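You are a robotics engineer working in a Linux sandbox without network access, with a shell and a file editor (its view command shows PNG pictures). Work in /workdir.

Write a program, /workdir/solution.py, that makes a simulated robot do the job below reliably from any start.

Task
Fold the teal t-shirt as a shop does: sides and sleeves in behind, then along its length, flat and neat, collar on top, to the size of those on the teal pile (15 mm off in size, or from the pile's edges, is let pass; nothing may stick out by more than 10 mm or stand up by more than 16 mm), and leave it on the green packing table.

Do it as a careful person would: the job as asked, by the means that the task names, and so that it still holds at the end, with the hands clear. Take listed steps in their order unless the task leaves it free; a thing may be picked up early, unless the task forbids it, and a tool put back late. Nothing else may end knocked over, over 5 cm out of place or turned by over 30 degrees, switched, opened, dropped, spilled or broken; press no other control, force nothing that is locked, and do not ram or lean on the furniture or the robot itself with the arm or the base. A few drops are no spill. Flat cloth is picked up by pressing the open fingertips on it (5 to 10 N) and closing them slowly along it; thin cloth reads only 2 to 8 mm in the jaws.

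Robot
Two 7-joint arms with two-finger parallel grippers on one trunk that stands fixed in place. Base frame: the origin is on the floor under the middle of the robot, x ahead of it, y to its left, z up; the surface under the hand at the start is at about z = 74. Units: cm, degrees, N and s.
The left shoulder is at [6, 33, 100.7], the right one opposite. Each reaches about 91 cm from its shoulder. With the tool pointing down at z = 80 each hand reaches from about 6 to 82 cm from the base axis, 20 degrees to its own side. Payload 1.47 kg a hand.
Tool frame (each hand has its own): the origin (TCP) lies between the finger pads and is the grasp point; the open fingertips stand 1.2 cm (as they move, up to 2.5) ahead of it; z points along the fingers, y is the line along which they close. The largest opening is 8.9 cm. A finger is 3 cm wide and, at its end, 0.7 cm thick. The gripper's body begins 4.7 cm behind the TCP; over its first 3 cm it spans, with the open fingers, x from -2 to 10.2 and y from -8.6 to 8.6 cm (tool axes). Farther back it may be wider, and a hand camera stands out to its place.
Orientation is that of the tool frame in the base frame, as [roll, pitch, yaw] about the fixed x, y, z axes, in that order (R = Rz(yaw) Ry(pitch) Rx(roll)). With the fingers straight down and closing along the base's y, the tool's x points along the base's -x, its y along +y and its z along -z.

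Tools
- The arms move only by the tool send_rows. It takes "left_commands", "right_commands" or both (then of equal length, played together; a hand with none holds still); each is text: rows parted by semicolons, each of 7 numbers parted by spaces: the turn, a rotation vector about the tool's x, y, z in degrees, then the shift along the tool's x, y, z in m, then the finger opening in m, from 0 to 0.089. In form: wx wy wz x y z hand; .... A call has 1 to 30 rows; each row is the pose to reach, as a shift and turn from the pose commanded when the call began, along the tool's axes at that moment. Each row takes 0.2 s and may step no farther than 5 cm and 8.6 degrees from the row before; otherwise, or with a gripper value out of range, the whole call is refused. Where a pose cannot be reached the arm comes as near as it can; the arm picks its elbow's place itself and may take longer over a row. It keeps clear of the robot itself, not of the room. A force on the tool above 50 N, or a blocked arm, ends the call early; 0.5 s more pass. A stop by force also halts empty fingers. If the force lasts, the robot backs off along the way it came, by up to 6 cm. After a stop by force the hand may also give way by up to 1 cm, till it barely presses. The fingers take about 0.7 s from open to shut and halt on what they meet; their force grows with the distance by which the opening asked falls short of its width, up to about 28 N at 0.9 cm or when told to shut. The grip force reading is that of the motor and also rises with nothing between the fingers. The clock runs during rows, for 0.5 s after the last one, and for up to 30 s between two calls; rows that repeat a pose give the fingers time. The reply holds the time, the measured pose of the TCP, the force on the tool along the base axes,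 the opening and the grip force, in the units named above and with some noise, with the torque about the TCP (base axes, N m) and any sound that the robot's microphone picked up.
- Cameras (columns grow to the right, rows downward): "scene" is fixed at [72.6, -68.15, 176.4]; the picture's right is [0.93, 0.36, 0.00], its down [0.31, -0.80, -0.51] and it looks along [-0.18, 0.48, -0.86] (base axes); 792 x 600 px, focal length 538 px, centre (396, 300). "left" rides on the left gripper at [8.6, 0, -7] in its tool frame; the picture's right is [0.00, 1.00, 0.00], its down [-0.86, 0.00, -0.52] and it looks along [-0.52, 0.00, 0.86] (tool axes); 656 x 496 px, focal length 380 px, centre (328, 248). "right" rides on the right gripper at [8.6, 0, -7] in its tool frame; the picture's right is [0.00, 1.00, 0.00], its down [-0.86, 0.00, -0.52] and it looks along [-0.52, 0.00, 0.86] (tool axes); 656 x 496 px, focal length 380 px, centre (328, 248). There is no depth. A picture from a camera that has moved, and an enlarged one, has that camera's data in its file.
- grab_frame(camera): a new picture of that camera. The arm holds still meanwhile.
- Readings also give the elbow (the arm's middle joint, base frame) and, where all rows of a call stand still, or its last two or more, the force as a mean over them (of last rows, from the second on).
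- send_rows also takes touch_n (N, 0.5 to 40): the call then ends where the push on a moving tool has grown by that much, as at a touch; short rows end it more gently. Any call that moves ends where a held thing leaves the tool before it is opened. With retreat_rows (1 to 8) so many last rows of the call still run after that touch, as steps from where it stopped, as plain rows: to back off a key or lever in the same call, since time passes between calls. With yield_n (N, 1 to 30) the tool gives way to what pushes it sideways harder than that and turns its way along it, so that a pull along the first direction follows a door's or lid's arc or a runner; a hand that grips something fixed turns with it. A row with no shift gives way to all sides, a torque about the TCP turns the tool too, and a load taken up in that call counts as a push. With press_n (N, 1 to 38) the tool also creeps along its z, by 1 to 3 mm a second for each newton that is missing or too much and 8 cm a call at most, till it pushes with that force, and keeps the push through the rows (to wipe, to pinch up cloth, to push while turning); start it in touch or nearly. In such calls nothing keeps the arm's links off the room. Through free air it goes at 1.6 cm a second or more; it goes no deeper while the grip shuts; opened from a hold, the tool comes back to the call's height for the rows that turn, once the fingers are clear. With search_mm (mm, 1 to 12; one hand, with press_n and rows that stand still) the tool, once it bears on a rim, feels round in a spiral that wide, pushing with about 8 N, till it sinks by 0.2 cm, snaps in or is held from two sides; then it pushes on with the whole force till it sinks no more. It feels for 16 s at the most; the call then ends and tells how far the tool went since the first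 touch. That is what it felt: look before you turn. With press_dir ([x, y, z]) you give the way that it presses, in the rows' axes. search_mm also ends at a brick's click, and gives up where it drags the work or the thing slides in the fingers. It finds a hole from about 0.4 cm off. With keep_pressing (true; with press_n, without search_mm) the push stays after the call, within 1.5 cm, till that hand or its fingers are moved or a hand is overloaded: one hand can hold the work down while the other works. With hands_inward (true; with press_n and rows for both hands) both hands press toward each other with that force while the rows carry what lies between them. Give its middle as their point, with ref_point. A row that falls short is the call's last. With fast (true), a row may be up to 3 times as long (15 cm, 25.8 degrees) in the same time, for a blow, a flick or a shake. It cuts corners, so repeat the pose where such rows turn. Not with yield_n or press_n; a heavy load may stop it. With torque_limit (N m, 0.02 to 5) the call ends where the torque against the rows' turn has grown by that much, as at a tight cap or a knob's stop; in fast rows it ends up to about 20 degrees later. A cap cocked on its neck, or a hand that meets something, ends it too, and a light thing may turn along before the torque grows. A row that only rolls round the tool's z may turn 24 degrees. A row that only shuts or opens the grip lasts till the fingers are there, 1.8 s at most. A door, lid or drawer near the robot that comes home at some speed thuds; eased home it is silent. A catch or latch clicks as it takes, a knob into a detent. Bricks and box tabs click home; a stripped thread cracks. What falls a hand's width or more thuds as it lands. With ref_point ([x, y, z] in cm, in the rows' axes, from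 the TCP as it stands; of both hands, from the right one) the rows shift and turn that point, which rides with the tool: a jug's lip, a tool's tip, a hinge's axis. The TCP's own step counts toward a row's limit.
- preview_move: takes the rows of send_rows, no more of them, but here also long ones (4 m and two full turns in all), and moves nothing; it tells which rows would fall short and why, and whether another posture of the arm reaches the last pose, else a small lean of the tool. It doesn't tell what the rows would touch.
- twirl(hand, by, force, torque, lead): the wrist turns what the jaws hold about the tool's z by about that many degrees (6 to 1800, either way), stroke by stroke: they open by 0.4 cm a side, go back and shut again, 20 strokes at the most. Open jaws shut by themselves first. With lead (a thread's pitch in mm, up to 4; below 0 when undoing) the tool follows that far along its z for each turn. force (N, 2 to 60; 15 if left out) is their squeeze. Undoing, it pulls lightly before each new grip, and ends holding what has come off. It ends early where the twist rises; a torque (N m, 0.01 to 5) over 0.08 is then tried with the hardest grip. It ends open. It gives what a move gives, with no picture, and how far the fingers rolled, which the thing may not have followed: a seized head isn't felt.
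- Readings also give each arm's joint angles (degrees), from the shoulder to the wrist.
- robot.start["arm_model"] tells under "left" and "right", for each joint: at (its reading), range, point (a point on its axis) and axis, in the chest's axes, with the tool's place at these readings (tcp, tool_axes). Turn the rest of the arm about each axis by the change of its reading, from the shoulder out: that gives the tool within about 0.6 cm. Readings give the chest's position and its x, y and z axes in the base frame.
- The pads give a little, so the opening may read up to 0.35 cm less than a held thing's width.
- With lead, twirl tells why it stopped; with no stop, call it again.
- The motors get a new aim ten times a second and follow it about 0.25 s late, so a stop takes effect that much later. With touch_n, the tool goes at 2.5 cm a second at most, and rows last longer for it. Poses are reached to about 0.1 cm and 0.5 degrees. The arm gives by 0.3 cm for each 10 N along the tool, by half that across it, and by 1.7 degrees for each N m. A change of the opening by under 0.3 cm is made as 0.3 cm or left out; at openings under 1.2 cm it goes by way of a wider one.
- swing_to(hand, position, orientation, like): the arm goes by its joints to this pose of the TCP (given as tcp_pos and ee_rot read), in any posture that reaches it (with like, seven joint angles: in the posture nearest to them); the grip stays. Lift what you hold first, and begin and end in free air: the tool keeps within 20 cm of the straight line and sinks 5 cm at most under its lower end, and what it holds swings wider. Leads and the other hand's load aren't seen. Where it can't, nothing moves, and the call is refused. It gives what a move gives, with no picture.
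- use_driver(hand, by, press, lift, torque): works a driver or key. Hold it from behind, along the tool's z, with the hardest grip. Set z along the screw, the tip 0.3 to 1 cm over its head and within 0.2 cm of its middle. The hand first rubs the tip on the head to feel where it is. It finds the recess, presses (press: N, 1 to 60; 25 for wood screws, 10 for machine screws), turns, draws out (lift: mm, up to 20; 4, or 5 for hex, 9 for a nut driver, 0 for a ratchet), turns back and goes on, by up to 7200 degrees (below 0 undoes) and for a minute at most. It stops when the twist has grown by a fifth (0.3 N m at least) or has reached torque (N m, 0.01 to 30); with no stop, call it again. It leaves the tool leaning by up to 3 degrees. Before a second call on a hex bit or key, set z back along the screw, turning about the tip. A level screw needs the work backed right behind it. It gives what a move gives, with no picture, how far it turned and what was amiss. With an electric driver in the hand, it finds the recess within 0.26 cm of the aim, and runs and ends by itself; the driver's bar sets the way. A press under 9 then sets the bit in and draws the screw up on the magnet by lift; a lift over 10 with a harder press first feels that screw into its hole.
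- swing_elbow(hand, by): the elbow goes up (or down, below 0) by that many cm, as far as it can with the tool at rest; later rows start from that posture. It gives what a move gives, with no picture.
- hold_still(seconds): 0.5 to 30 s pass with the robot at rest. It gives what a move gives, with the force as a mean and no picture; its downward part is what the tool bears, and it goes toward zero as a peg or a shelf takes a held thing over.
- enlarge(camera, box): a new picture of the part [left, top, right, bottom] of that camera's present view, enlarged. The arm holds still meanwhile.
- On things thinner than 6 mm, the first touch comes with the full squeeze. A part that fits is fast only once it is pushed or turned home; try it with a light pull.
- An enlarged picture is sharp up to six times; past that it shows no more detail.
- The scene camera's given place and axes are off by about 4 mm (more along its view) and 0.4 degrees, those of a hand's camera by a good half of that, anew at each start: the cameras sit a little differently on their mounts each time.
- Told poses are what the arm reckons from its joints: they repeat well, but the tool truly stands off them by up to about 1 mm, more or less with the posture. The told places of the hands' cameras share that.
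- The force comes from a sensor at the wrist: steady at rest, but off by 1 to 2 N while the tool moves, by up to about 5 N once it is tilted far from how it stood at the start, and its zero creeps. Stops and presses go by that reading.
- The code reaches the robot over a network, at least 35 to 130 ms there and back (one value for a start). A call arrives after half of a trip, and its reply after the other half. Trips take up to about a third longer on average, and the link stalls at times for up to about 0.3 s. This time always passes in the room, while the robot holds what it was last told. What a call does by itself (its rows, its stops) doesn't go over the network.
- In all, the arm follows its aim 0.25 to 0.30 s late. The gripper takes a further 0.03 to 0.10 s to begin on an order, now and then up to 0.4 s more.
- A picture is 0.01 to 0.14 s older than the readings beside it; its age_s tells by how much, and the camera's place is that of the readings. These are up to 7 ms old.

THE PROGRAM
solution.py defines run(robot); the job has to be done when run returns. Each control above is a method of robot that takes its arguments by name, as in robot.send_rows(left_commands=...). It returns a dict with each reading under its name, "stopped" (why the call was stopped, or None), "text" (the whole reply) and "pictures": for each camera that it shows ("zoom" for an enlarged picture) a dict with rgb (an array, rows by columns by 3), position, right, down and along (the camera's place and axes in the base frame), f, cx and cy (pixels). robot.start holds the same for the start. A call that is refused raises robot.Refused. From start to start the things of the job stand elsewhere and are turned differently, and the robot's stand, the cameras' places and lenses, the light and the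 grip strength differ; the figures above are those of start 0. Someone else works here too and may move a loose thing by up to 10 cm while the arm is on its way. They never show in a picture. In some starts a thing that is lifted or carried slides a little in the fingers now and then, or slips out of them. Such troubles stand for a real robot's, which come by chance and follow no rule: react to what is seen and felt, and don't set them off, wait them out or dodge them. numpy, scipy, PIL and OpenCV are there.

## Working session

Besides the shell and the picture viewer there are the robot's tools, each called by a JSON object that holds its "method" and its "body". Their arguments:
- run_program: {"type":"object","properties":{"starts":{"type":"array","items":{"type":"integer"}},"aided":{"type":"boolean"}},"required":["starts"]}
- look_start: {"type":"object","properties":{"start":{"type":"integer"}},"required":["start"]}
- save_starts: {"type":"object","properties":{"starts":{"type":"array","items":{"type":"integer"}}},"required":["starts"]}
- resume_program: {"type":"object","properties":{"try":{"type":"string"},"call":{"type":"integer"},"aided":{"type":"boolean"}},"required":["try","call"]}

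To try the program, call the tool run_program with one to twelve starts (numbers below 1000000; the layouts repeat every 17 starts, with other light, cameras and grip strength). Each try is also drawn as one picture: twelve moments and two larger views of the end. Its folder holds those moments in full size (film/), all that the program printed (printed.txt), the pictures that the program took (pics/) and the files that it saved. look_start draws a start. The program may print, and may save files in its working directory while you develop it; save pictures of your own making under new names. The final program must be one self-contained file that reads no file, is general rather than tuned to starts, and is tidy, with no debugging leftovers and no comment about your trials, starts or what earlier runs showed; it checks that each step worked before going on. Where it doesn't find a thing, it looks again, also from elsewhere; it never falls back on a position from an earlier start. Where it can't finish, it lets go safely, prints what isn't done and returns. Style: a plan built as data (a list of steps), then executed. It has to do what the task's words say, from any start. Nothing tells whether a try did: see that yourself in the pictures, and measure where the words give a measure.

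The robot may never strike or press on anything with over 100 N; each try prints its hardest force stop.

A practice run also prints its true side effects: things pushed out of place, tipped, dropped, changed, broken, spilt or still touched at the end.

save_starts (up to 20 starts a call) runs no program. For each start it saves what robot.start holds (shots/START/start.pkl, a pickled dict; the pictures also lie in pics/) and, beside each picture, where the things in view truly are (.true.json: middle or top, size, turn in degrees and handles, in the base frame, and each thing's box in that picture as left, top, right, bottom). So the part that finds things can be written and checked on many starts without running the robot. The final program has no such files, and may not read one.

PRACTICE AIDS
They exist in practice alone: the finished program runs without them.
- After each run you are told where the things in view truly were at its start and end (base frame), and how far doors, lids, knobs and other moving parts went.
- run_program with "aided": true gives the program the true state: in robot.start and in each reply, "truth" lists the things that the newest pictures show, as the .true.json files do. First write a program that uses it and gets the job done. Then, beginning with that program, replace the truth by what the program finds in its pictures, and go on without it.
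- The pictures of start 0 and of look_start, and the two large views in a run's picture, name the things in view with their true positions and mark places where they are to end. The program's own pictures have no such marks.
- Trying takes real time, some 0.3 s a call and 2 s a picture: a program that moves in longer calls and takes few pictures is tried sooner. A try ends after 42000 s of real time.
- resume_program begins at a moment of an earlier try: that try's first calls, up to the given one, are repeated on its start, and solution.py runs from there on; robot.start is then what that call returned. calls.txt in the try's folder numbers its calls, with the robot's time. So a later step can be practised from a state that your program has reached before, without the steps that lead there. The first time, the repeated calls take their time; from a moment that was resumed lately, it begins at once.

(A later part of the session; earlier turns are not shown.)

View /workdir/pics/end.png

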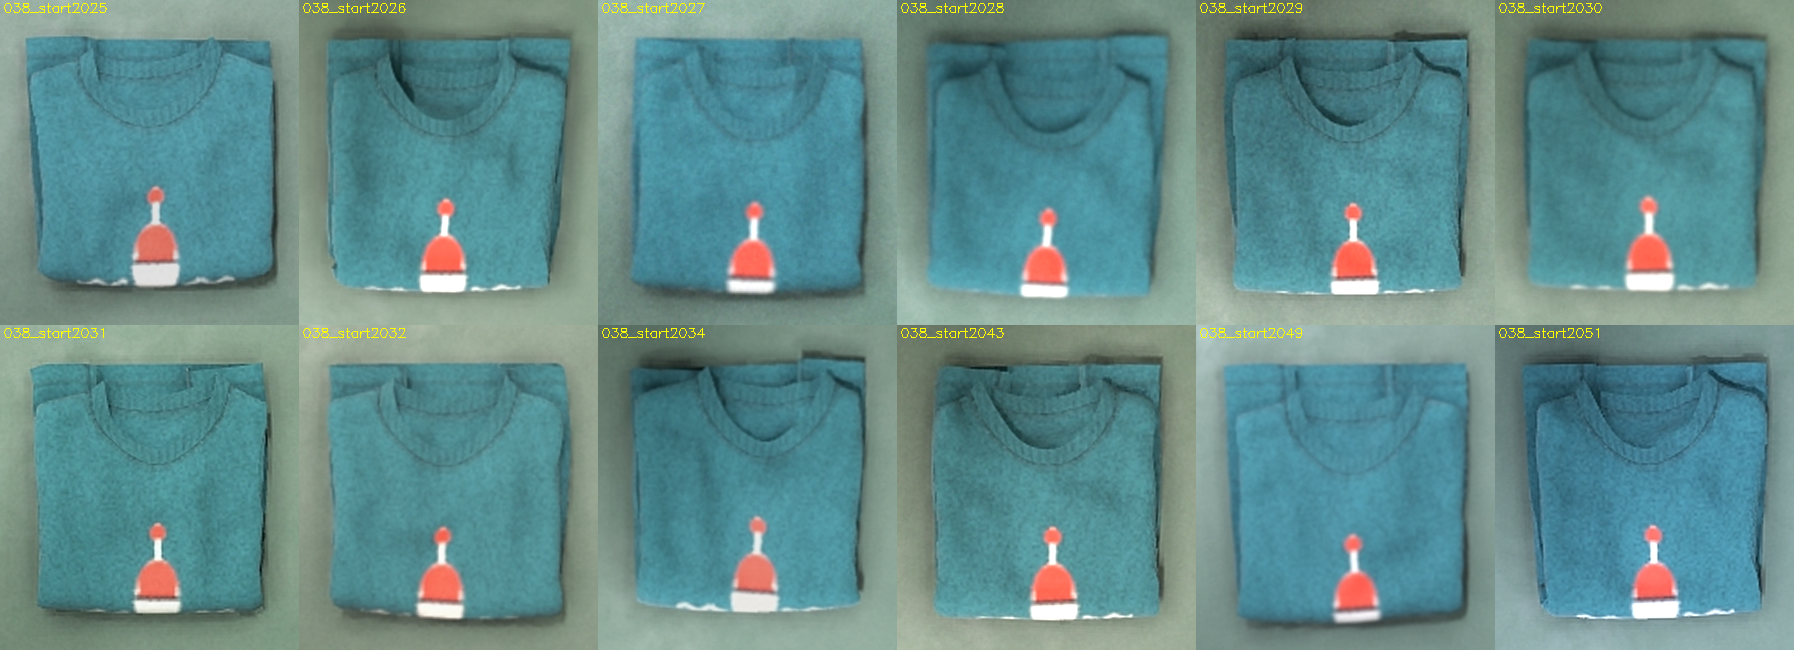

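View /workdir/pics/strip.png

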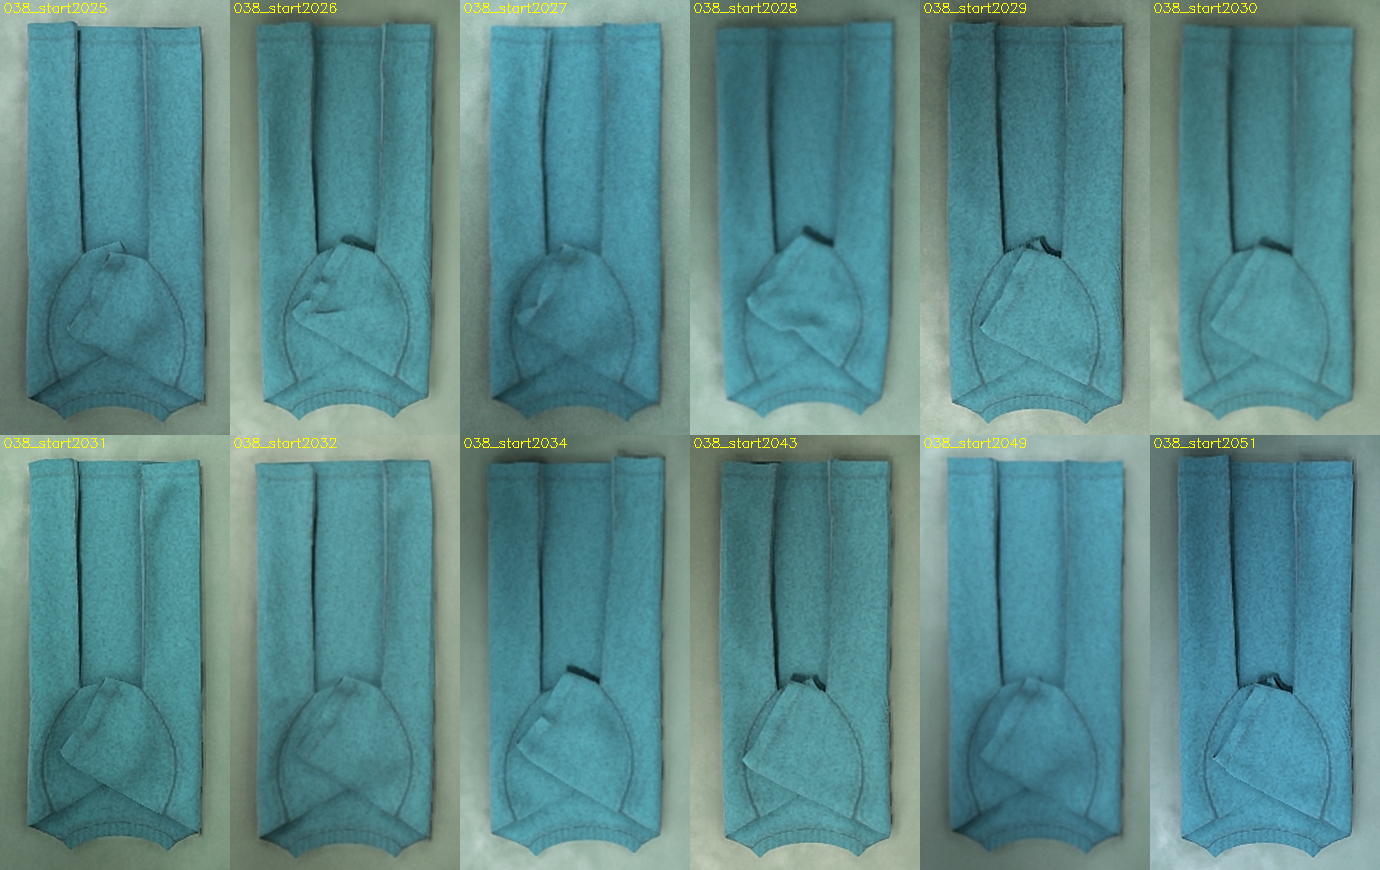

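```bash
cd /workdir && cat dev/ev.py && ls runs | tail -14 && for d in runs/038_*; do echo $d $(ls $d/pics/*.png | wc -l) $(wc -l < $d/calls.txt); cat $d/printed.txt; done
```

```text
import sys,glob,json,os; sys.path[:0]=['/workdir/dev']
import numpy as np, cv2, main as S
from PIL import Image
def load(f):
    p={k:np.array(v) if isinstance(v,list) else v for k,v in json.load(open(f[:-4]+'.json')).items()}; p['rgb']=np.array(Image.open(f).convert('RGB')); return p
def biggest(p,z):
    os_=[S.to_plane(p,c,z) for c in S.teal_contours(p)]; return min(os_,key=lambda o:np.linalg.norm(S.centroid(o)-(41.5,12)))
out=[];strips=[]
for run in sorted(sum((glob.glob('/workdir/runs/'+a) for a in sys.argv[1:]),[])):
    fs=sorted(glob.glob(run+'/pics/*_left.png')); P=[load(f) for f in fs]
    pair=[p for p in P if 105<p['position'][2]<110][-2:]; high=[p for p in P if p['position'][2]>120]
    ol=biggest(high[-1],75.2); F=S.packet_frame(S.Frame((0,0),(0,1 if S.centroid(ol)[1]<12 else -1)),ol)
    G=S.grid(F,(-11.5,11.5),(-3,22)); H=S.height_map(pair,G,np.arange(73.,79.6,.1))
    Z=cv2.medianBlur(np.where(np.isnan(H),74.3,H).astype(np.float32),5)
    w,l,o=S.measures(F,ol); L=F.local(ol); u,v=np.meshgrid(np.arange(-11.5,11.5,.1),np.arange(-3,22,.1))
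    ins=(np.abs(u)<w/2-.9)&(v>1)&(v<l-1); top=cv2.morphologyEx(Z,cv2.MORPH_OPEN,np.ones((9,9),np.uint8))[ins].max(); med=np.median(Z[ins])
    print(os.path.basename(run),f'body {w:.1f}x{l:.1f} box {np.ptp(L[:,0]):.1f}x{np.ptp(L[:,1]):.1f} out {o:.1f} median {med-74:.1f} up {top-med:.1f}')
    k=1.3; G2=cv2.resize(G,None,fx=k,fy=k); p=high[-1] if '-w' in sys.argv else pair[0]
    ims=[cv2.remap(p['rgb'],(S.to_pixels(p,np.dstack([G2,np.full(G2.shape[:2],75.4)]))-.5).astype(np.float32),None,cv2.INTER_CUBIC) for p in [p]]
    im=np.clip(ims[0]*(150/np.percentile(ims[0][...,1],70)),0,255).astype(np.uint8); cv2.putText(im,os.path.basename(run),(3,12),0,.45,(255,255,0),1); out.append(im)
    p=[p for p in high if 560<S.area(biggest(p,74.6))<800][-1]; F2=S.edge_frame(F,biggest(p,74.6),[-8.6,8.6],.87); G=S.grid(F2,(-11.5,11.5),(-2.5,41))
    im=cv2.remap(p['rgb'],(S.to_pixels(p,np.dstack([G,np.full(G.shape[:2],75.)]))-.5).astype(np.float32),None,cv2.INTER_CUBIC)
    im=np.clip(im*(150/np.percentile(im[...,1],70)),0,255).astype(np.uint8); cv2.putText(im,os.path.basename(run),(3,12),0,.45,(255,255,0),1); strips.append(im)
for name,o in(('end',out),('strip',strips)):
    n=min(6,len(o)); o+=[o[0]*0]*(-len(o)%n); Image.fromarray(np.vstack([np.hstack(o[i:i+n]) for i in range(0,len(o),n)])).save(f'/workdir/pics/{name}.png')
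037_start2023
037_start2024
038_start2025
038_start2026
038_start2027
038_start2028
038_start2029
038_start2030
038_start2031
038_start2032
038_start2034
038_start2043
038_start2049
038_start2051
runs/038_start2025 24 81
Those on the pile measure 17.5 x 19.0 cm.
The shirt measures 18.4 x 18.3 cm; it sticks out by 0.6 cm at most.
The shirt is folded.
runs/038_start2026 24 79
Those on the pile measure 17.3 x 18.8 cm.
The shirt measures 17.8 x 18.9 cm; it sticks out by 0.7 cm at most.
The shirt is folded.
runs/038_start2027 24 79
Those on the pile measure 17.4 x 18.9 cm.
The shirt measures 17.6 x 19.1 cm; it sticks out by 0.2 cm at most.
The shirt is folded.
runs/038_start2028 24 79
Those on the pile measure 17.5 x 18.9 cm.
The shirt measures 17.7 x 19.4 cm; it sticks out by 0.6 cm at most.
The shirt is folded.
runs/038_start2029 24 79
Those on the pile measure 17.5 x 19.0 cm.
The shirt measures 18.1 x 19.2 cm; it sticks out by 0.5 cm at most.
The shirt is folded.
runs/038_start2030 24 79
Those on the pile measure 17.5 x 19.1 cm.
The shirt measures 17.9 x 18.8 cm; it sticks out by 0.6 cm at most.
The shirt is folded.
runs/038_start2031 24 79
Those on the pile measure 17.4 x 19.0 cm.
The shirt measures 17.4 x 18.7 cm; it sticks out by 0.5 cm at most.
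The shirt is folded.
runs/038_start2032 24 79
Those on the pile measure 17.5 x 18.9 cm.
The shirt measures 18.0 x 19.2 cm; it sticks out by 0.4 cm at most.
The shirt is folded.
runs/038_start2034 24 79
Those on the pile measure 17.5 x 18.9 cm.
The shirt measures 17.2 x 18.5 cm; it sticks out by 0.6 cm at most.
The shirt is folded.
runs/038_start2043 24 79
Those on the pile measure 17.4 x 18.9 cm.
The shirt measures 17.1 x 19.2 cm; it sticks out by 0.2 cm at most.
The shirt is folded.
runs/038_start2049 24 79
Those on the pile measure 17.5 x 18.9 cm.
The shirt measures 17.9 x 19.5 cm; it sticks out by 0.5 cm at most.
The shirt is folded.
runs/038_start2051 25 87
Those on the pile measure 17.5 x 19.0 cm.
The shirt measures 17.7 x 19.0 cm; it sticks out by 0.7 cm at most.
The shirt is folded.
```

```bash
cd /workdir && for s in 2025 2051 2027; do cut -c1-110 runs/038_start$s/calls.txt | awk '{print $1,$2,$3,$4,$5,$6}' > /tmp/c$s.txt; done; head -5 runs/038_start2025/calls.txt | cut -c1-250; paste <(cut -c1-45 runs/038_start2027/calls.txt) <(cut -c1-45 runs/038_start2025/calls.txt) <(cut -c1-45 runs/038_start2051/calls.txt); ls runs/038_start2051/pics/*.png; cat dev/hm.py; python3 dev/hm.py '038_*'
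```

```text
1 1.9 s swing_to
2 3.1 s send_rows
3 3.2 s grab_frame
4 4.7 s send_rows
5 4.8 s grab_frame
1 1.8 s swing_to	1 1.9 s swing_to	1 2.0 s swing_to
2 3.0 s send_rows	2 3.1 s send_rows	2 3.1 s send_rows
3 3.1 s grab_frame	3 3.2 s grab_frame	3 3.2 s grab_frame
4 4.5 s send_rows	4 4.7 s send_rows	4 4.6 s send_rows
5 4.6 s grab_frame	5 4.8 s grab_frame	5 4.8 s grab_frame
6 6.0 s send_rows	6 6.2 s send_rows	6 6.2 s send_rows
7 6.0 s grab_frame	7 6.3 s grab_frame	7 6.2 s grab_frame
8 7.3 s send_rows	8 7.5 s send_rows	8 7.4 s send_rows
9 7.3 s grab_frame	9 7.6 s grab_frame	9 7.5 s grab_frame
10 9.9 s swing_to	10 11.3 s swing_to	10 13.7 s swing_to
11 11.1 s send_rows	11 12.5 s send_rows	11 14.9 s send_rows
12 11.2 s grab_frame	12 12.6 s grab_frame	12 14.9 s grab_frame
13 13.8 s send_rows	13 15.9 s send_rows	13 18.0 s send_rows
14 13.8 s grab_frame	14 16.0 s grab_frame	14 18.1 s grab_frame
15 13.9 s grab_frame	15 16.1 s grab_frame	15 18.1 s grab_frame
16 15.4 s send_rows	16 18.4 s send_rows	16 20.3 s send_rows
17 17.8 s send_rows	17 20.9 s send_rows	17 22.7 s send_rows
18 18.8 s send_rows	18 21.9 s send_rows	18 23.7 s send_rows
19 20.4 s send_rows	19 23.6 s send_rows	19 25.9 s send_rows
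20 24.0 s send_rows	20 27.2 s send_rows	20 29.5 s send_rows
21 26.5 s send_rows	21 29.8 s send_rows	21 31.9 s send_rows
22 29.9 s send_rows	22 33.2 s send_rows	22 35.2 s send_rows
23 30.9 s send_rows	23 35.0 s send_rows	23 36.3 s send_rows
24 32.1 s send_rows	24 36.2 s send_rows	24 37.5 s send_rows
25 34.4 s swing_to	25 38.3 s swing_to	25 39.0 s swing_to
26 36.9 s swing_to	26 39.9 s swing_to	26 41.3 s swing_to
27 38.1 s send_rows	27 42.0 s swing_to	27 42.5 s send_rows
28 38.2 s grab_frame	28 43.5 s swing_to	28 42.5 s grab_frame
29 39.4 s send_rows	29 44.8 s send_rows	29 43.8 s send_rows
30 39.5 s grab_frame	30 44.9 s grab_frame	30 43.8 s grab_frame
31 42.2 s send_rows	31 46.1 s send_rows	31 47.0 s send_rows
32 42.3 s grab_frame	32 46.2 s grab_frame	32 47.0 s grab_frame
33 42.4 s grab_frame	33 49.5 s send_rows	33 47.2 s grab_frame
34 43.9 s send_rows	34 49.5 s grab_frame	34 49.3 s send_rows
35 46.4 s send_rows	35 49.7 s grab_frame	35 51.7 s send_rows
36 47.4 s send_rows	36 51.9 s send_rows	36 53.5 s send_rows
37 51.0 s send_rows	37 54.4 s send_rows	37 55.8 s send_rows
38 53.4 s send_rows	38 55.4 s send_rows	38 59.2 s send_rows
39 56.8 s send_rows	39 59.0 s send_rows	39 60.9 s send_rows
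40 57.8 s send_rows	40 61.5 s send_rows	40 62.7 s send_rows
41 59.0 s send_rows	41 64.9 s send_rows	41 62.7 s grab_frame
42 60.8 s swing_to	42 65.9 s send_rows	42 64.2 s send_rows
43 62.8 s swing_to	43 67.1 s send_rows	43 66.5 s send_rows
44 64.0 s send_rows	44 68.9 s swing_to	44 67.5 s send_rows
45 64.1 s grab_frame	45 71.6 s swing_to	45 71.1 s send_rows
46 65.3 s send_rows	46 72.8 s send_rows	46 73.5 s send_rows
47 65.4 s grab_frame	47 72.9 s grab_frame	47 76.9 s send_rows
48 67.8 s swing_to	48 74.2 s send_rows	48 78.0 s send_rows
49 71.0 s send_rows	49 74.2 s grab_frame	49 79.2 s send_rows
50 72.0 s send_rows	50 76.8 s swing_to	50 80.9 s swing_to
51 72.0 s grab_frame	51 80.5 s send_rows	51 82.9 s swing_to
52 72.1 s grab_frame	52 81.8 s send_rows	52 84.0 s send_rows
53 73.5 s send_rows	53 81.8 s grab_frame	53 84.1 s grab_frame
54 75.9 s send_rows	54 82.0 s grab_frame	54 85.3 s send_rows
55 76.9 s send_rows	55 83.4 s send_rows	55 85.4 s grab_frame
56 81.1 s send_rows	56 85.9 s send_rows	56 88.6 s swing_to
57 83.3 s send_rows	57 88.2 s send_rows	57 92.6 s send_rows
58 86.7 s send_rows	58 92.5 s send_rows	58 94.3 s send_rows
59 87.9 s send_rows	59 94.7 s send_rows	59 94.4 s grab_frame
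60 89.3 s send_rows	60 98.7 s send_rows	60 94.5 s grab_frame
61 91.2 s swing_to	61 100.3 s send_rows	61 96.4 s send_rows
62 93.6 s swing_to	62 101.5 s send_rows	62 98.8 s send_rows
63 94.8 s send_rows	63 104.2 s swing_to	63 100.1 s send_rows
64 94.9 s grab_frame	64 106.7 s swing_to	64 104.2 s send_rows
65 96.1 s send_rows	65 107.9 s send_rows	65 106.4 s send_rows
66 96.2 s grab_frame	66 108.0 s grab_frame	66 109.8 s send_rows
67 102.0 s send_rows	67 109.2 s send_rows	67 110.9 s send_rows
68 107.8 s send_rows	68 109.3 s grab_frame	68 112.3 s send_rows
69 113.6 s send_rows	69 115.2 s send_rows	69 114.2 s swing_to
70 114.8 s send_rows	70 121.0 s send_rows	70 117.1 s swing_to
71 116.6 s swing_to	71 126.9 s send_rows	71 118.3 s send_rows
72 117.8 s send_rows	72 128.1 s send_rows	72 118.4 s grab_frame
73 117.9 s grab_frame	73 129.9 s swing_to	73 119.6 s send_rows
74 119.4 s swing_to	74 131.1 s send_rows	74 119.6 s grab_frame
75 119.5 s grab_frame	75 131.2 s grab_frame	75 125.5 s send_rows
76 120.9 s send_rows	76 132.8 s swing_to	76 131.2 s send_rows
77 120.9 s grab_frame	77 132.8 s grab_frame	77 137.0 s send_rows
78 122.6 s swing_to	78 134.4 s send_rows	78 138.2 s send_rows
79 122.7 s grab_frame	79 134.5 s grab_frame	79 140.3 s swing_to
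	80 136.1 s swing_to	80 141.5 s send_rows
	81 136.2 s grab_frame	81 141.6 s grab_frame
		82 144.0 s swing_to
		83 144.1 s grab_frame
		84 145.5 s send_rows
		85 145.5 s grab_frame
		86 147.0 s swing_to
		87 147.1 s grab_frame
runs/038_start2051/pics/000_left.png
runs/038_start2051/pics/000_right.png
runs/038_start2051/pics/000_scene.png
runs/038_start2051/pics/003_right.png
runs/038_start2051/pics/005_right.png
runs/038_start2051/pics/008_right.png
runs/038_start2051/pics/010_right.png
runs/038_start2051/pics/014_left.png
runs/038_start2051/pics/016_right.png
runs/038_start2051/pics/017_left.png
runs/038_start2051/pics/035_left.png
runs/038_start2051/pics/037_left.png
runs/038_start2051/pics/039_right.png
runs/038_start2051/pics/040_left.png
runs/038_start2051/pics/051_left.png
runs/038_start2051/pics/066_left.png
runs/038_start2051/pics/069_left.png
runs/038_start2051/pics/074_left.png
runs/038_start2051/pics/075_right.png
runs/038_start2051/pics/091_left.png
runs/038_start2051/pics/093_left.png
runs/038_start2051/pics/102_left.png
runs/038_start2051/pics/104_left.png
runs/038_start2051/pics/107_left.png
runs/038_start2051/pics/109_left.png
import sys,glob,json,os; sys.path[:0]=['/workdir/dev']
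import numpy as np, cv2, main as S
from PIL import Image
def load(f):
    p={k:np.array(v) if isinstance(v,list) else v for k,v in json.load(open(f[:-4]+'.json')).items()}; p['rgb']=np.array(Image.open(f).convert('RGB')); return p
def biggest(p,z):
    os_=[S.to_plane(p,c,z) for c in S.teal_contours(p)]; return min(os_,key=lambda o:np.linalg.norm(S.centroid(o)-(41.5,12)))
cols=[]
for run in sorted(sum((glob.glob('/workdir/runs/'+a) for a in sys.argv[1:]),[])):
    fs=sorted(glob.glob(run+'/pics/*_left.png')); P=[load(f) for f in fs]
    pair=[p for p in P if 105<p['position'][2]<110][-2:]; high=[p for p in P if p['position'][2]>120]
    ol=biggest(high[-1],75.2); F=S.packet_frame(S.Frame((0,0),(0,1 if S.centroid(ol)[1]<12 else -1)),ol)
    G=S.grid(F,(-11.5,11.5),(-3,22)); H=S.height_map(pair,G,np.arange(73.,79.6,.1))
    c=cv2.applyColorMap(np.clip((np.nan_to_num(H,nan=73)-74)/5*255,0,255).astype(np.uint8),cv2.COLORMAP_TURBO)[...,::-1].copy(); c[np.isnan(H)]=0
    ims=[cv2.remap(p['rgb'],(S.to_pixels(p,np.dstack([G,np.full(G.shape[:2],75.4)]))-.5).astype(np.float32),None,cv2.INTER_CUBIC) for p in pair]
    cv2.putText(c,os.path.basename(run),(3,12),0,.45,(255,255,255),1)
    cols.append(cv2.resize(np.vstack([c,*ims]),None,fx=1.5,fy=1.5))
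Image.fromarray(np.hstack(cols)).save('/workdir/pics/hm.png')
```

```bash
cd /workdir && cat solution.py | sed -n 1,430p
```

```text
"""Folds a t-shirt that lies face down on the table to the size of those on the pile.

Lengths are in cm and angles in degrees, in the robot's base frame.
"""
from collections import namedtuple
from contextlib import suppress
from dataclasses import dataclass, replace

import cv2
import numpy as np
from scipy.spatial import cKDTree
from scipy.spatial.transform import Rotation

HANDS = ("left", "right")
TABLE = 74.0
CLOTH = 0.4                 # front and back of the shirt together
WIDE_OPEN = 8.9
PINCH_FORCE = 7.0
PIN_FORCE = 5.0
DRAW_LEAN = 20              # of the hands while they draw the shirt near, to keep the wrists off the arms' limits
STROKE_TILT = 10            # keeps the stroking finger lighter on the cloth than the one that holds it down
CLIMB, DESCENT = 1.0, 0.7   # slopes of a carry at which the hanging cloth neither drags the rest nor goes slack
HELD = 0.1                  # jaws that read less than this are empty
HOVER = TABLE + 10.0        # fingertip height for a close look before a pinch
SIZE_LEEWAY, EDGE_LEEWAY, HEIGHT_LEEWAY = 1.5, 1.0, 1.6
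SPREAD = 0.35               # the sides are folded this much narrower, since they spread when pressed
CREEP = 0.75                # angle by which the upper half creeps round as it is laid down
ATTEMPTS = 4
WORK_PLACE = (41.5, 12.0)   # both arms reach all round a shirt that has its middle here
SHOULDERS = {"left": (6.0, 33.0), "right": (6.0, -33.0)}
PARKED = (40.0, -25.0, 100.0)
ROOMY = {"left": [(50, 20, 102), (55, 32, 108)], "right": [(45, -20, 102), (50, -32, 108)]}

# Joint angles that choose the arms' postures.
SIDE_BY_SIDE = {"left": (20, 0, 0, 110, 0, 70, 110), "right": (20, -10, 0, 115, 0, 75, -70)}
LEFT_ELBOW_OUT = {-5: (-20, 57, 80, 105, -55, 75, 70), 31: (-80, 62, 97, 130, -64, 77, 48)}

Pose = namedtuple("Pose", "position rotation opening")
Step = namedtuple("Step", "name action check")


class Halt(Exception):
    """The job cannot go on."""


class Again(Halt):
    """The step has to begin anew, with a fresh look."""


@dataclass(frozen=True)
class Style:
    """How one part of the shirt is pinched, carried over and laid down."""
    opening: float   # of the jaws as they are set down
    lap: float       # how far the outer finger stands in from the edge
    tilt: float      # of the hand in the pinch, so that both fingers bear on cloth of uneven thickness
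    least: float     # the jaws read at least this on a good catch
    arc: float       # height of the way over
    slack: float     # cloth that the bends take up
    lean: float      # of the hand at the end, away from the fold
    pin: float       # how far behind the place of release one finger holds the cloth down for smoothing
    sweep: float     # how far from it the other finger strokes the pinched edge out


HEM = Style(opening=3.0, lap=0.0, tilt=0, least=0.12, arc=2.3, slack=0.5, lean=10, pin=1.6, sweep=5.5)
CUFF = Style(opening=3.0, lap=0.35, tilt=0, least=0.32, arc=5.0, slack=1.7, lean=0, pin=4.0, sweep=7.5)
SHOULDER = Style(opening=4.1, lap=1.1, tilt=-6, least=0.12, arc=8.0, slack=0.4, lean=0, pin=5.0, sweep=8.8)
SHOULDER_INSET = 0.6        # from the side of the folded strip to the grip
CUFF_SHARE = 0.76           # place of the grip along the cuff, from its lower corner
BACK_TO_BACK = {"left": (1, 0), "right": (-1, 180)}   # each hand's side of the folded strip, and its yaw


@dataclass
class Grip:
    """A place on the shirt's edge for one hand."""
    edge: np.ndarray
    inward: np.ndarray
    style: Style
    yaw: float       # the hand's yaw is kept near this
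    top: float       # height of the cloth there

    @property
    def point(self):
        """The spot under the inner finger, which stays still in the pinch."""
        return self.edge + self.inward * (self.style.opening + self.style.lap)

    def styled(self, **changes):
        return replace(self, style=replace(self.style, **changes))


# ---------------------------------------------------------------- geometry

def unit(a):
    a = np.asarray(a, float)
    return a / np.linalg.norm(a)


def turned(a, degrees):
    c, s = np.cos(np.radians(degrees)), np.sin(np.radians(degrees))
    return np.array([c * a[0] - s * a[1], s * a[0] + c * a[1]])


def angle_from(a, b):
    return np.degrees(np.arctan2(a[0] * b[1] - a[1] * b[0], a @ b))


class Frame:
    """The shirt's own axes: from the middle of the hem, u across (away from the robot), v to the collar."""

    def __init__(self, origin, v):
        self.origin, self.v = np.array(origin, float), unit(v)
        self.u = turned(self.v, 90 if self.v[1] < 0 else -90)

    def along(self, a):
        return a[0] * self.u + a[1] * self.v

    def at(self, a):
        return self.origin + self.along(a)

    def local(self, points):
        return (np.asarray(points) - self.origin) @ np.array([self.u, self.v]).T


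def down(yaw, lean=(0, 0)):
    """Fingers down, the tool's x at this yaw, the top of the hand leaning toward (x, y) by degrees."""
    upright = Rotation.from_euler("xyz", [180, 0, yaw], degrees=True)
    return Rotation.from_rotvec([-lean[1], lean[0], 0], degrees=True) * upright


def finger_pose(point, z, ahead, yaw, opening, lean=0.0, finger=0, gap=None):
    """The pose with the jaws closing along `ahead` and a fingertip at point and z.

    finger is 1 for the one ahead, -1 for the one behind and 0 for the middle between them;
    gap is how far apart they really are, where that is not the opening asked.
    """
    gap = opening if gap is None else gap
    square = angle_from(np.array([1.0, 0.0]), ahead) + 90
    rotation = down(yaw + (square - yaw + 90) % 180 - 90, lean * ahead)
    closing = rotation.apply([0, 1, 0])
    closing *= np.sign(closing[:2] @ ahead)
    reach = 2.5 - 1.3 * (gap / WIDE_OPEN) ** 2
    position = np.array([*point, z]) - closing * finger * gap / 2 - rotation.apply([0, 0, reach])
    return Pose(position, rotation, opening)


def within_reach(hand, point, least, most):
    """The nearest point whose distance from the hand's shoulder lies between these."""
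    out = np.subtract(point, SHOULDERS[hand])
    return SHOULDERS[hand] + unit(out) * np.clip(np.linalg.norm(out), least, most)


def viewpoint(hand, place, height):
    """The pose with the hand's camera this high over the place, or aimed at it from as near as the arm comes."""
    wanted, above = np.subtract(place, (0, 3)), height - 10.0
    point = within_reach(hand, wanted, 20, 78 - 0.55 * height)
    lean = np.degrees(np.arctan((point - wanted) / above)) + (0, -22)
    return Pose(np.array([*point, TABLE + above]), down(90, lean), WIDE_OPEN)


def farthest(points, direction):
    score = points @ unit(direction)
    return points[score > score.max() - 0.06].mean(0)


def fit_edge(points, low, high):
    """(a, b) of the line u = a + b v through the points with v between low and high."""
    points = points[(points[:, 1] > low) & (points[:, 1] < high)]
    if len(points) < 10:
        raise Halt("an edge of the shirt is not where it should be")
    for _ in range(3):
        b, a = np.polyfit(points[:, 1], points[:, 0], 1)
        miss = np.abs(points[:, 0] - a - b * points[:, 1])
        points = points[miss <= max(0.15, np.percentile(miss, 80))]
    return a, b


def area(outline):
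    return cv2.contourArea(outline.astype(np.float32))


def centroid(outline):
    m = cv2.moments(outline.astype(np.float32))
    return np.array([m["m10"], m["m01"]]) / m["m00"]


# ---------------------------------------------------------------- seeing

def to_plane(picture, pixels, z):
    rays = picture["along"] + ((pixels[:, :1] - picture["cx"]) * picture["right"]
                               + (pixels[:, 1:] - picture["cy"]) * picture["down"]) / picture["f"]
    return (picture["position"] + rays * (z - picture["position"][2]) / rays[:, 2:])[:, :2]


def to_pixels(picture, points):
    offset = points - picture["position"]
    scale = picture["f"] / (offset @ picture["along"])
    return np.stack([picture["cx"] + scale * (offset @ picture["right"]),
                     picture["cy"] + scale * (offset @ picture["down"])], -1)


def teal_mask(picture):
    """Teal is told from the green table by its blueness, split between the two for each picture."""
    r, g, b = cv2.split(cv2.GaussianBlur(picture["rgb"].astype(np.float32), (0, 0), 1.0))
    tint = (b - r) / (b + r + 24)
    values = tint[(g > 1.08 * r) & (g > 30)]
    if values.size < 500 or np.ptp(np.percentile(values, [2, 99.5])) < 0.12:
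        return np.zeros(tint.shape, np.uint8)
    cut = np.percentile(values, [2, 99.5]).mean()
    for _ in range(8):
        cut = (np.median(values[values < cut]) + np.median(values[values >= cut])) / 2
    mask = ((tint > cut) & (g > 1.15 * r)).astype(np.uint8)
    return cv2.morphologyEx(mask, cv2.MORPH_OPEN, np.ones((3, 3), np.uint8))


def teal_contours(picture):
    """The outlines of teal things in pixels, the largest first."""
    soft = cv2.GaussianBlur(teal_mask(picture) * 255, (0, 0), 0.8)
    fine = (cv2.resize(soft, None, fx=3, fy=3) > 127).astype(np.uint8)
    found = cv2.findContours(fine, cv2.RETR_EXTERNAL, cv2.CHAIN_APPROX_NONE)[0]
    found = [(c[:, 0] + 0.5) / 3 for c in found]
    return sorted((c for c in found if area(c) > 600), key=area, reverse=True)


def in_clear_view(picture, pixels, opening):
    """Which pixels lie neither at the picture's border nor where the fingers show."""
    rows, columns = picture["rgb"].shape[:2]
    x, y = pixels.T
    inside = (x > 3) & (x < columns - 3) & (y > 3) & (y < rows - 3)
    below = (y - picture["cy"]) / picture["f"]
    if opening < WIDE_OPEN:
        return inside & (below < 0.06)
    between = np.abs(x - picture["cx"]) / picture["f"] < np.interp(below, (0.15, 0.36), (0.385, 0.34))
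    return inside & ((below < 0.15) | between)


def height_map(pictures, points, heights):
    """The height at each point of a 1 mm grid: that at which two views of the weave agree best."""
    def blur(image, sigma):
        return cv2.GaussianBlur(image, (0, 0), sigma)

    greys = [np.log(p["rgb"].astype(np.float32).mean(2) + 8) for p in pictures]
    scores = []
    for z in heights:
        level = np.dstack([points, np.full(points.shape[:2], z)])
        views = []
        for picture, grey in zip(pictures, greys):
            where = (to_pixels(picture, level) - 0.5).astype(np.float32)
            view = cv2.remap(grey, where, None, cv2.INTER_CUBIC, borderMode=cv2.BORDER_REPLICATE)
            view = blur(view, 0.8) - blur(view, 4)
            views.append(view / np.sqrt(blur(view * view, 3) + 1e-5))
        a, b = views
        scores.append(blur(a * b, 5) / np.sqrt(blur(a * a, 5) * blur(b * b, 5) + 1e-9))
    scores = np.array(scores)
    return np.where(scores.max(0) > 0.4, heights[scores.argmax(0)], np.nan)


def grid(frame, us, vs):
    u, v = np.meshgrid(np.arange(*us, 0.1), np.arange(*vs, 0.1))
    return frame.origin + u[..., None] * frame.u + v[..., None] * frame.v


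def bumps(pictures, frame, width, length):
    """The places where the folded shirt stands up too far above its general level."""
    points = grid(frame, (1.2 - width / 2, width / 2 - 1.2), (2.2, length - 1.5))
    heights = height_map(pictures, points, TABLE + np.arange(0, 6.5, 0.1))
    if np.isnan(heights).mean() > 0.5:
        raise Halt("the shirt's height could not be seen")
    high = (np.nan_to_num(heights) > np.nanmedian(heights) + HEIGHT_LEEWAY - 0.2).astype(np.uint8)
    count, labels = cv2.connectedComponents(cv2.morphologyEx(high, cv2.MORPH_OPEN, np.ones((13, 13), np.uint8)))
    return [points[labels == label].mean(0) for label in range(1, count)]


def open_shirt_frame(outline):
    """The axes of the open shirt: its line of symmetry, pointing to the end with the sleeves."""
    middle = centroid(outline)
    tree, some = cKDTree(outline - middle), outline[::12] - middle

    def mismatch(angle):
        across = turned((1, 0), angle)
        return tree.query(some - 2 * np.outer(some @ across, across))[0].mean()

    angle = min(np.arange(-90, 90, 1.0), key=mismatch)
    angle = min(angle + np.arange(-1, 1, 0.1), key=mismatch)
    frame = Frame(middle, turned((0, 1), angle))
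    local = frame.local(outline)
    if local[np.argmax(np.abs(local[:, 0])), 1] < 0:
        frame = Frame(middle, -frame.v)
    return from_hem(frame, outline)


def from_hem(frame, outline):
    """The same axes with their origin moved onto the hem."""
    u, v = frame.local(outline).T
    return Frame(frame.at((0, np.median(v[(np.abs(u) < 6) & (v < v.min() + 5)]))), frame.v)


def edge_frame(frame, outline, offsets, share):
    """Axes near the given ones, set by straight sides that lie at these u for this share of the length."""
    for _ in range(2):
        frame = from_hem(Frame(centroid(outline), frame.v), outline)
        local = frame.local(outline)
        lines = [fit_edge(local[local[:, 0] * u > 0], 3, share * local[:, 1].max()) for u in offsets]
        a, b = np.mean(lines, 0)
        frame = from_hem(Frame(frame.at((a - np.mean(offsets), 0)), frame.along((b, 1))), outline)
    return frame


def packet_frame(frame, outline):
    """The axes of the folded shirt, along the sides of the smallest box round it."""
    middle, _, angle = cv2.minAreaRect(outline.astype(np.float32))
    v = max((turned((1, 0), angle + turn) for turn in range(0, 360, 90)), key=lambda axis: axis @ frame.v)
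    return from_hem(Frame(middle, v), outline)


def measures(frame, outline):
    """The width and length of the folded shirt, and how far anything sticks out of that."""
    u, v = frame.local(outline).T
    body = (v > 2) & (v < v.max() - 3)
    near, far = np.median(u[body & (u < 0)]), np.median(u[body & (u > 0)])
    length = np.percentile(v[(u > near + 1) & (u < far - 1) & (v > v.max() / 2)], 75)
    return far - near, length, max(near - u.min(), u.max() - far, -v.min(), v.max() - length)


def hem_side(local):
    """The place on the shirt's side just above the hem's corner at u > 0."""
    corner = farthest(local, (1, -1))
    a, b = fit_edge(local[local[:, 0] > corner[0] - 2], corner[1] + 1, corner[1] + 6)
    return np.array([a + b * (corner[1] + 2), corner[1] + 2])


def cuff_side(local):
    """The place on the cuff at u > 0, and the way from there into the sleeve."""
    tip = farthest(local, (1, 0.3))
    sleeve = local[local[:, 0] > 0.77 * tip[0]]
    low = farthest(sleeve, (0.26, -1))
    if tip[1] - low[1] < 3:
        return tip, np.array([-1.0, 0.0])
    inward = turned(unit(tip - low), 90)
    cuff = sleeve[np.linalg.norm(sleeve - low - CUFF_SHARE * (tip - low), axis=1).argsort()[:40]].mean(0)
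    return cuff, inward


def side_grips(frame, outline, side, line):
    """The grips by the hem's corner and on the cuff of the near (-1) or far (1) side, if they lie beyond this u."""
    flip = np.array([side, 1.0])
    local = frame.local(outline) * flip
    parts = [(hem_side(local), np.array([-1.0, 0.0]), HEM), (*cuff_side(local[local[:, 1] > 10]), CUFF)]
    grips = [Grip(frame.at(edge * flip), frame.along(inward * flip), style, 90, TABLE + CLOTH)
             for edge, inward, style in parts]
    hands = HANDS if frame.v[1] < 0 else HANDS[::-1]
    return {hand: g for hand, g in zip(hands, grips) if frame.local(g.point)[0] * side > line + 0.7}


def shoulder_grips(frame, outline):
    """The grips on the two shoulders, for hands that stand back to back."""
    local = frame.local(outline)
    length = local[:, 1].max()
    sides = local[(local[:, 1] > length - 7) & (local[:, 1] < length - 4), 0]
    local = local[local[:, 1] > length - 5]
    grips = {}
    for hand, (side, yaw) in BACK_TO_BACK.items():
        u = side * (np.median(np.abs(sides[sides * side > 0])) - SHOULDER_INSET)
        edge = local[np.abs(local[:, 0] - u + side * 0.5) < 0.3, 1].max()
        grips[hand] = Grip(frame.at((u, edge)), -frame.v, SHOULDER, yaw, TABLE + 2 * CLOTH)
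    return grips


def local_shift(picture, outline, grip):
    """How far the edge near a grip lies from the known outline in a close picture; None if it does not fit."""
    contours = teal_contours(picture)
    if not contours:
        return None
    pixels = np.vstack(contours)
    seen = to_plane(picture, pixels[in_clear_view(picture, pixels, grip.style.opening)], grip.top - 0.1)
    seen = seen[np.linalg.norm(seen - grip.edge, axis=1) < 5.5][::4]
    if len(seen) < 40:
        return None
    tree, shift = cKDTree(outline), np.zeros(2)
    for _ in range(30):
        miss, nearest = tree.query(seen - shift)
        shift = (seen - outline[nearest])[miss <= np.percentile(miss, 90)].mean(0)
    return shift if np.median(miss) < 0.3 and np.linalg.norm(shift) < 1.5 else None


# ---------------------------------------------------------------- moving

class Arms:
    """The robot's two arms, moved through poses in the base frame."""

    def __init__(self, robot):
        self.robot, self.state = robot, robot.start
        self.opening = {hand: min(WIDE_OPEN, self.gap(hand)) for hand in HANDS}

    def gap(self, hand):
        return self.state[hand + "_finger_gap"]

    def pose(self, hand):
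        return Pose(np.array(self.state[hand + "_tcp_pos"], float),
                    Rotation.from_euler("xyz", self.state[hand + "_ee_rot"], degrees=True), self.opening[hand])

    def picture(self, camera):
        picture = self.robot.grab_frame(camera=camera)["pictures"][camera]
        return {key: np.array(value) if isinstance(value, (list, tuple)) else value for key, value in picture.items()}

    def swing(self, hand, position, rotation, posture):
        """Goes to a pose in the posture nearest to the given one; by a roomier place if there is no direct way."""
        def go(position, rotation, posture):
            self.state = self.robot.swing_to(
                hand=hand, position=[float(v) for v in position], like=[float(v) for v in posture],
                orientation=[float(v) for v in rotation.as_euler("xyz", degrees=True)])

        for detour in (None, *ROOMY[hand]):
            try:
                if detour:
                    go(detour, self.pose(hand).rotation, self.state[hand + "_joint angles"])
                    go(detour, rotation, posture)
                return go(position, rotation, posture)
            except self.robot.Refused:
                continue
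        raise Halt(f"the {hand} arm finds no way")

    def rows(self, hand, poses):
        here = self.pose(hand)
        back = here.rotation.inv()
        rows = [(*(back * p.rotation).as_rotvec(degrees=True), *back.apply(p.position - here.position) / 100,
                 p.opening / 100) for p in poses]
        return "; ".join(" ".join(f"{value:.5f}" for value in row) for row in rows)

    def play(self, tracks, **options):
        """Plays one pose a row for each hand; tells whether all hands arrived."""
        count = len(next(iter(tracks.values())))
```

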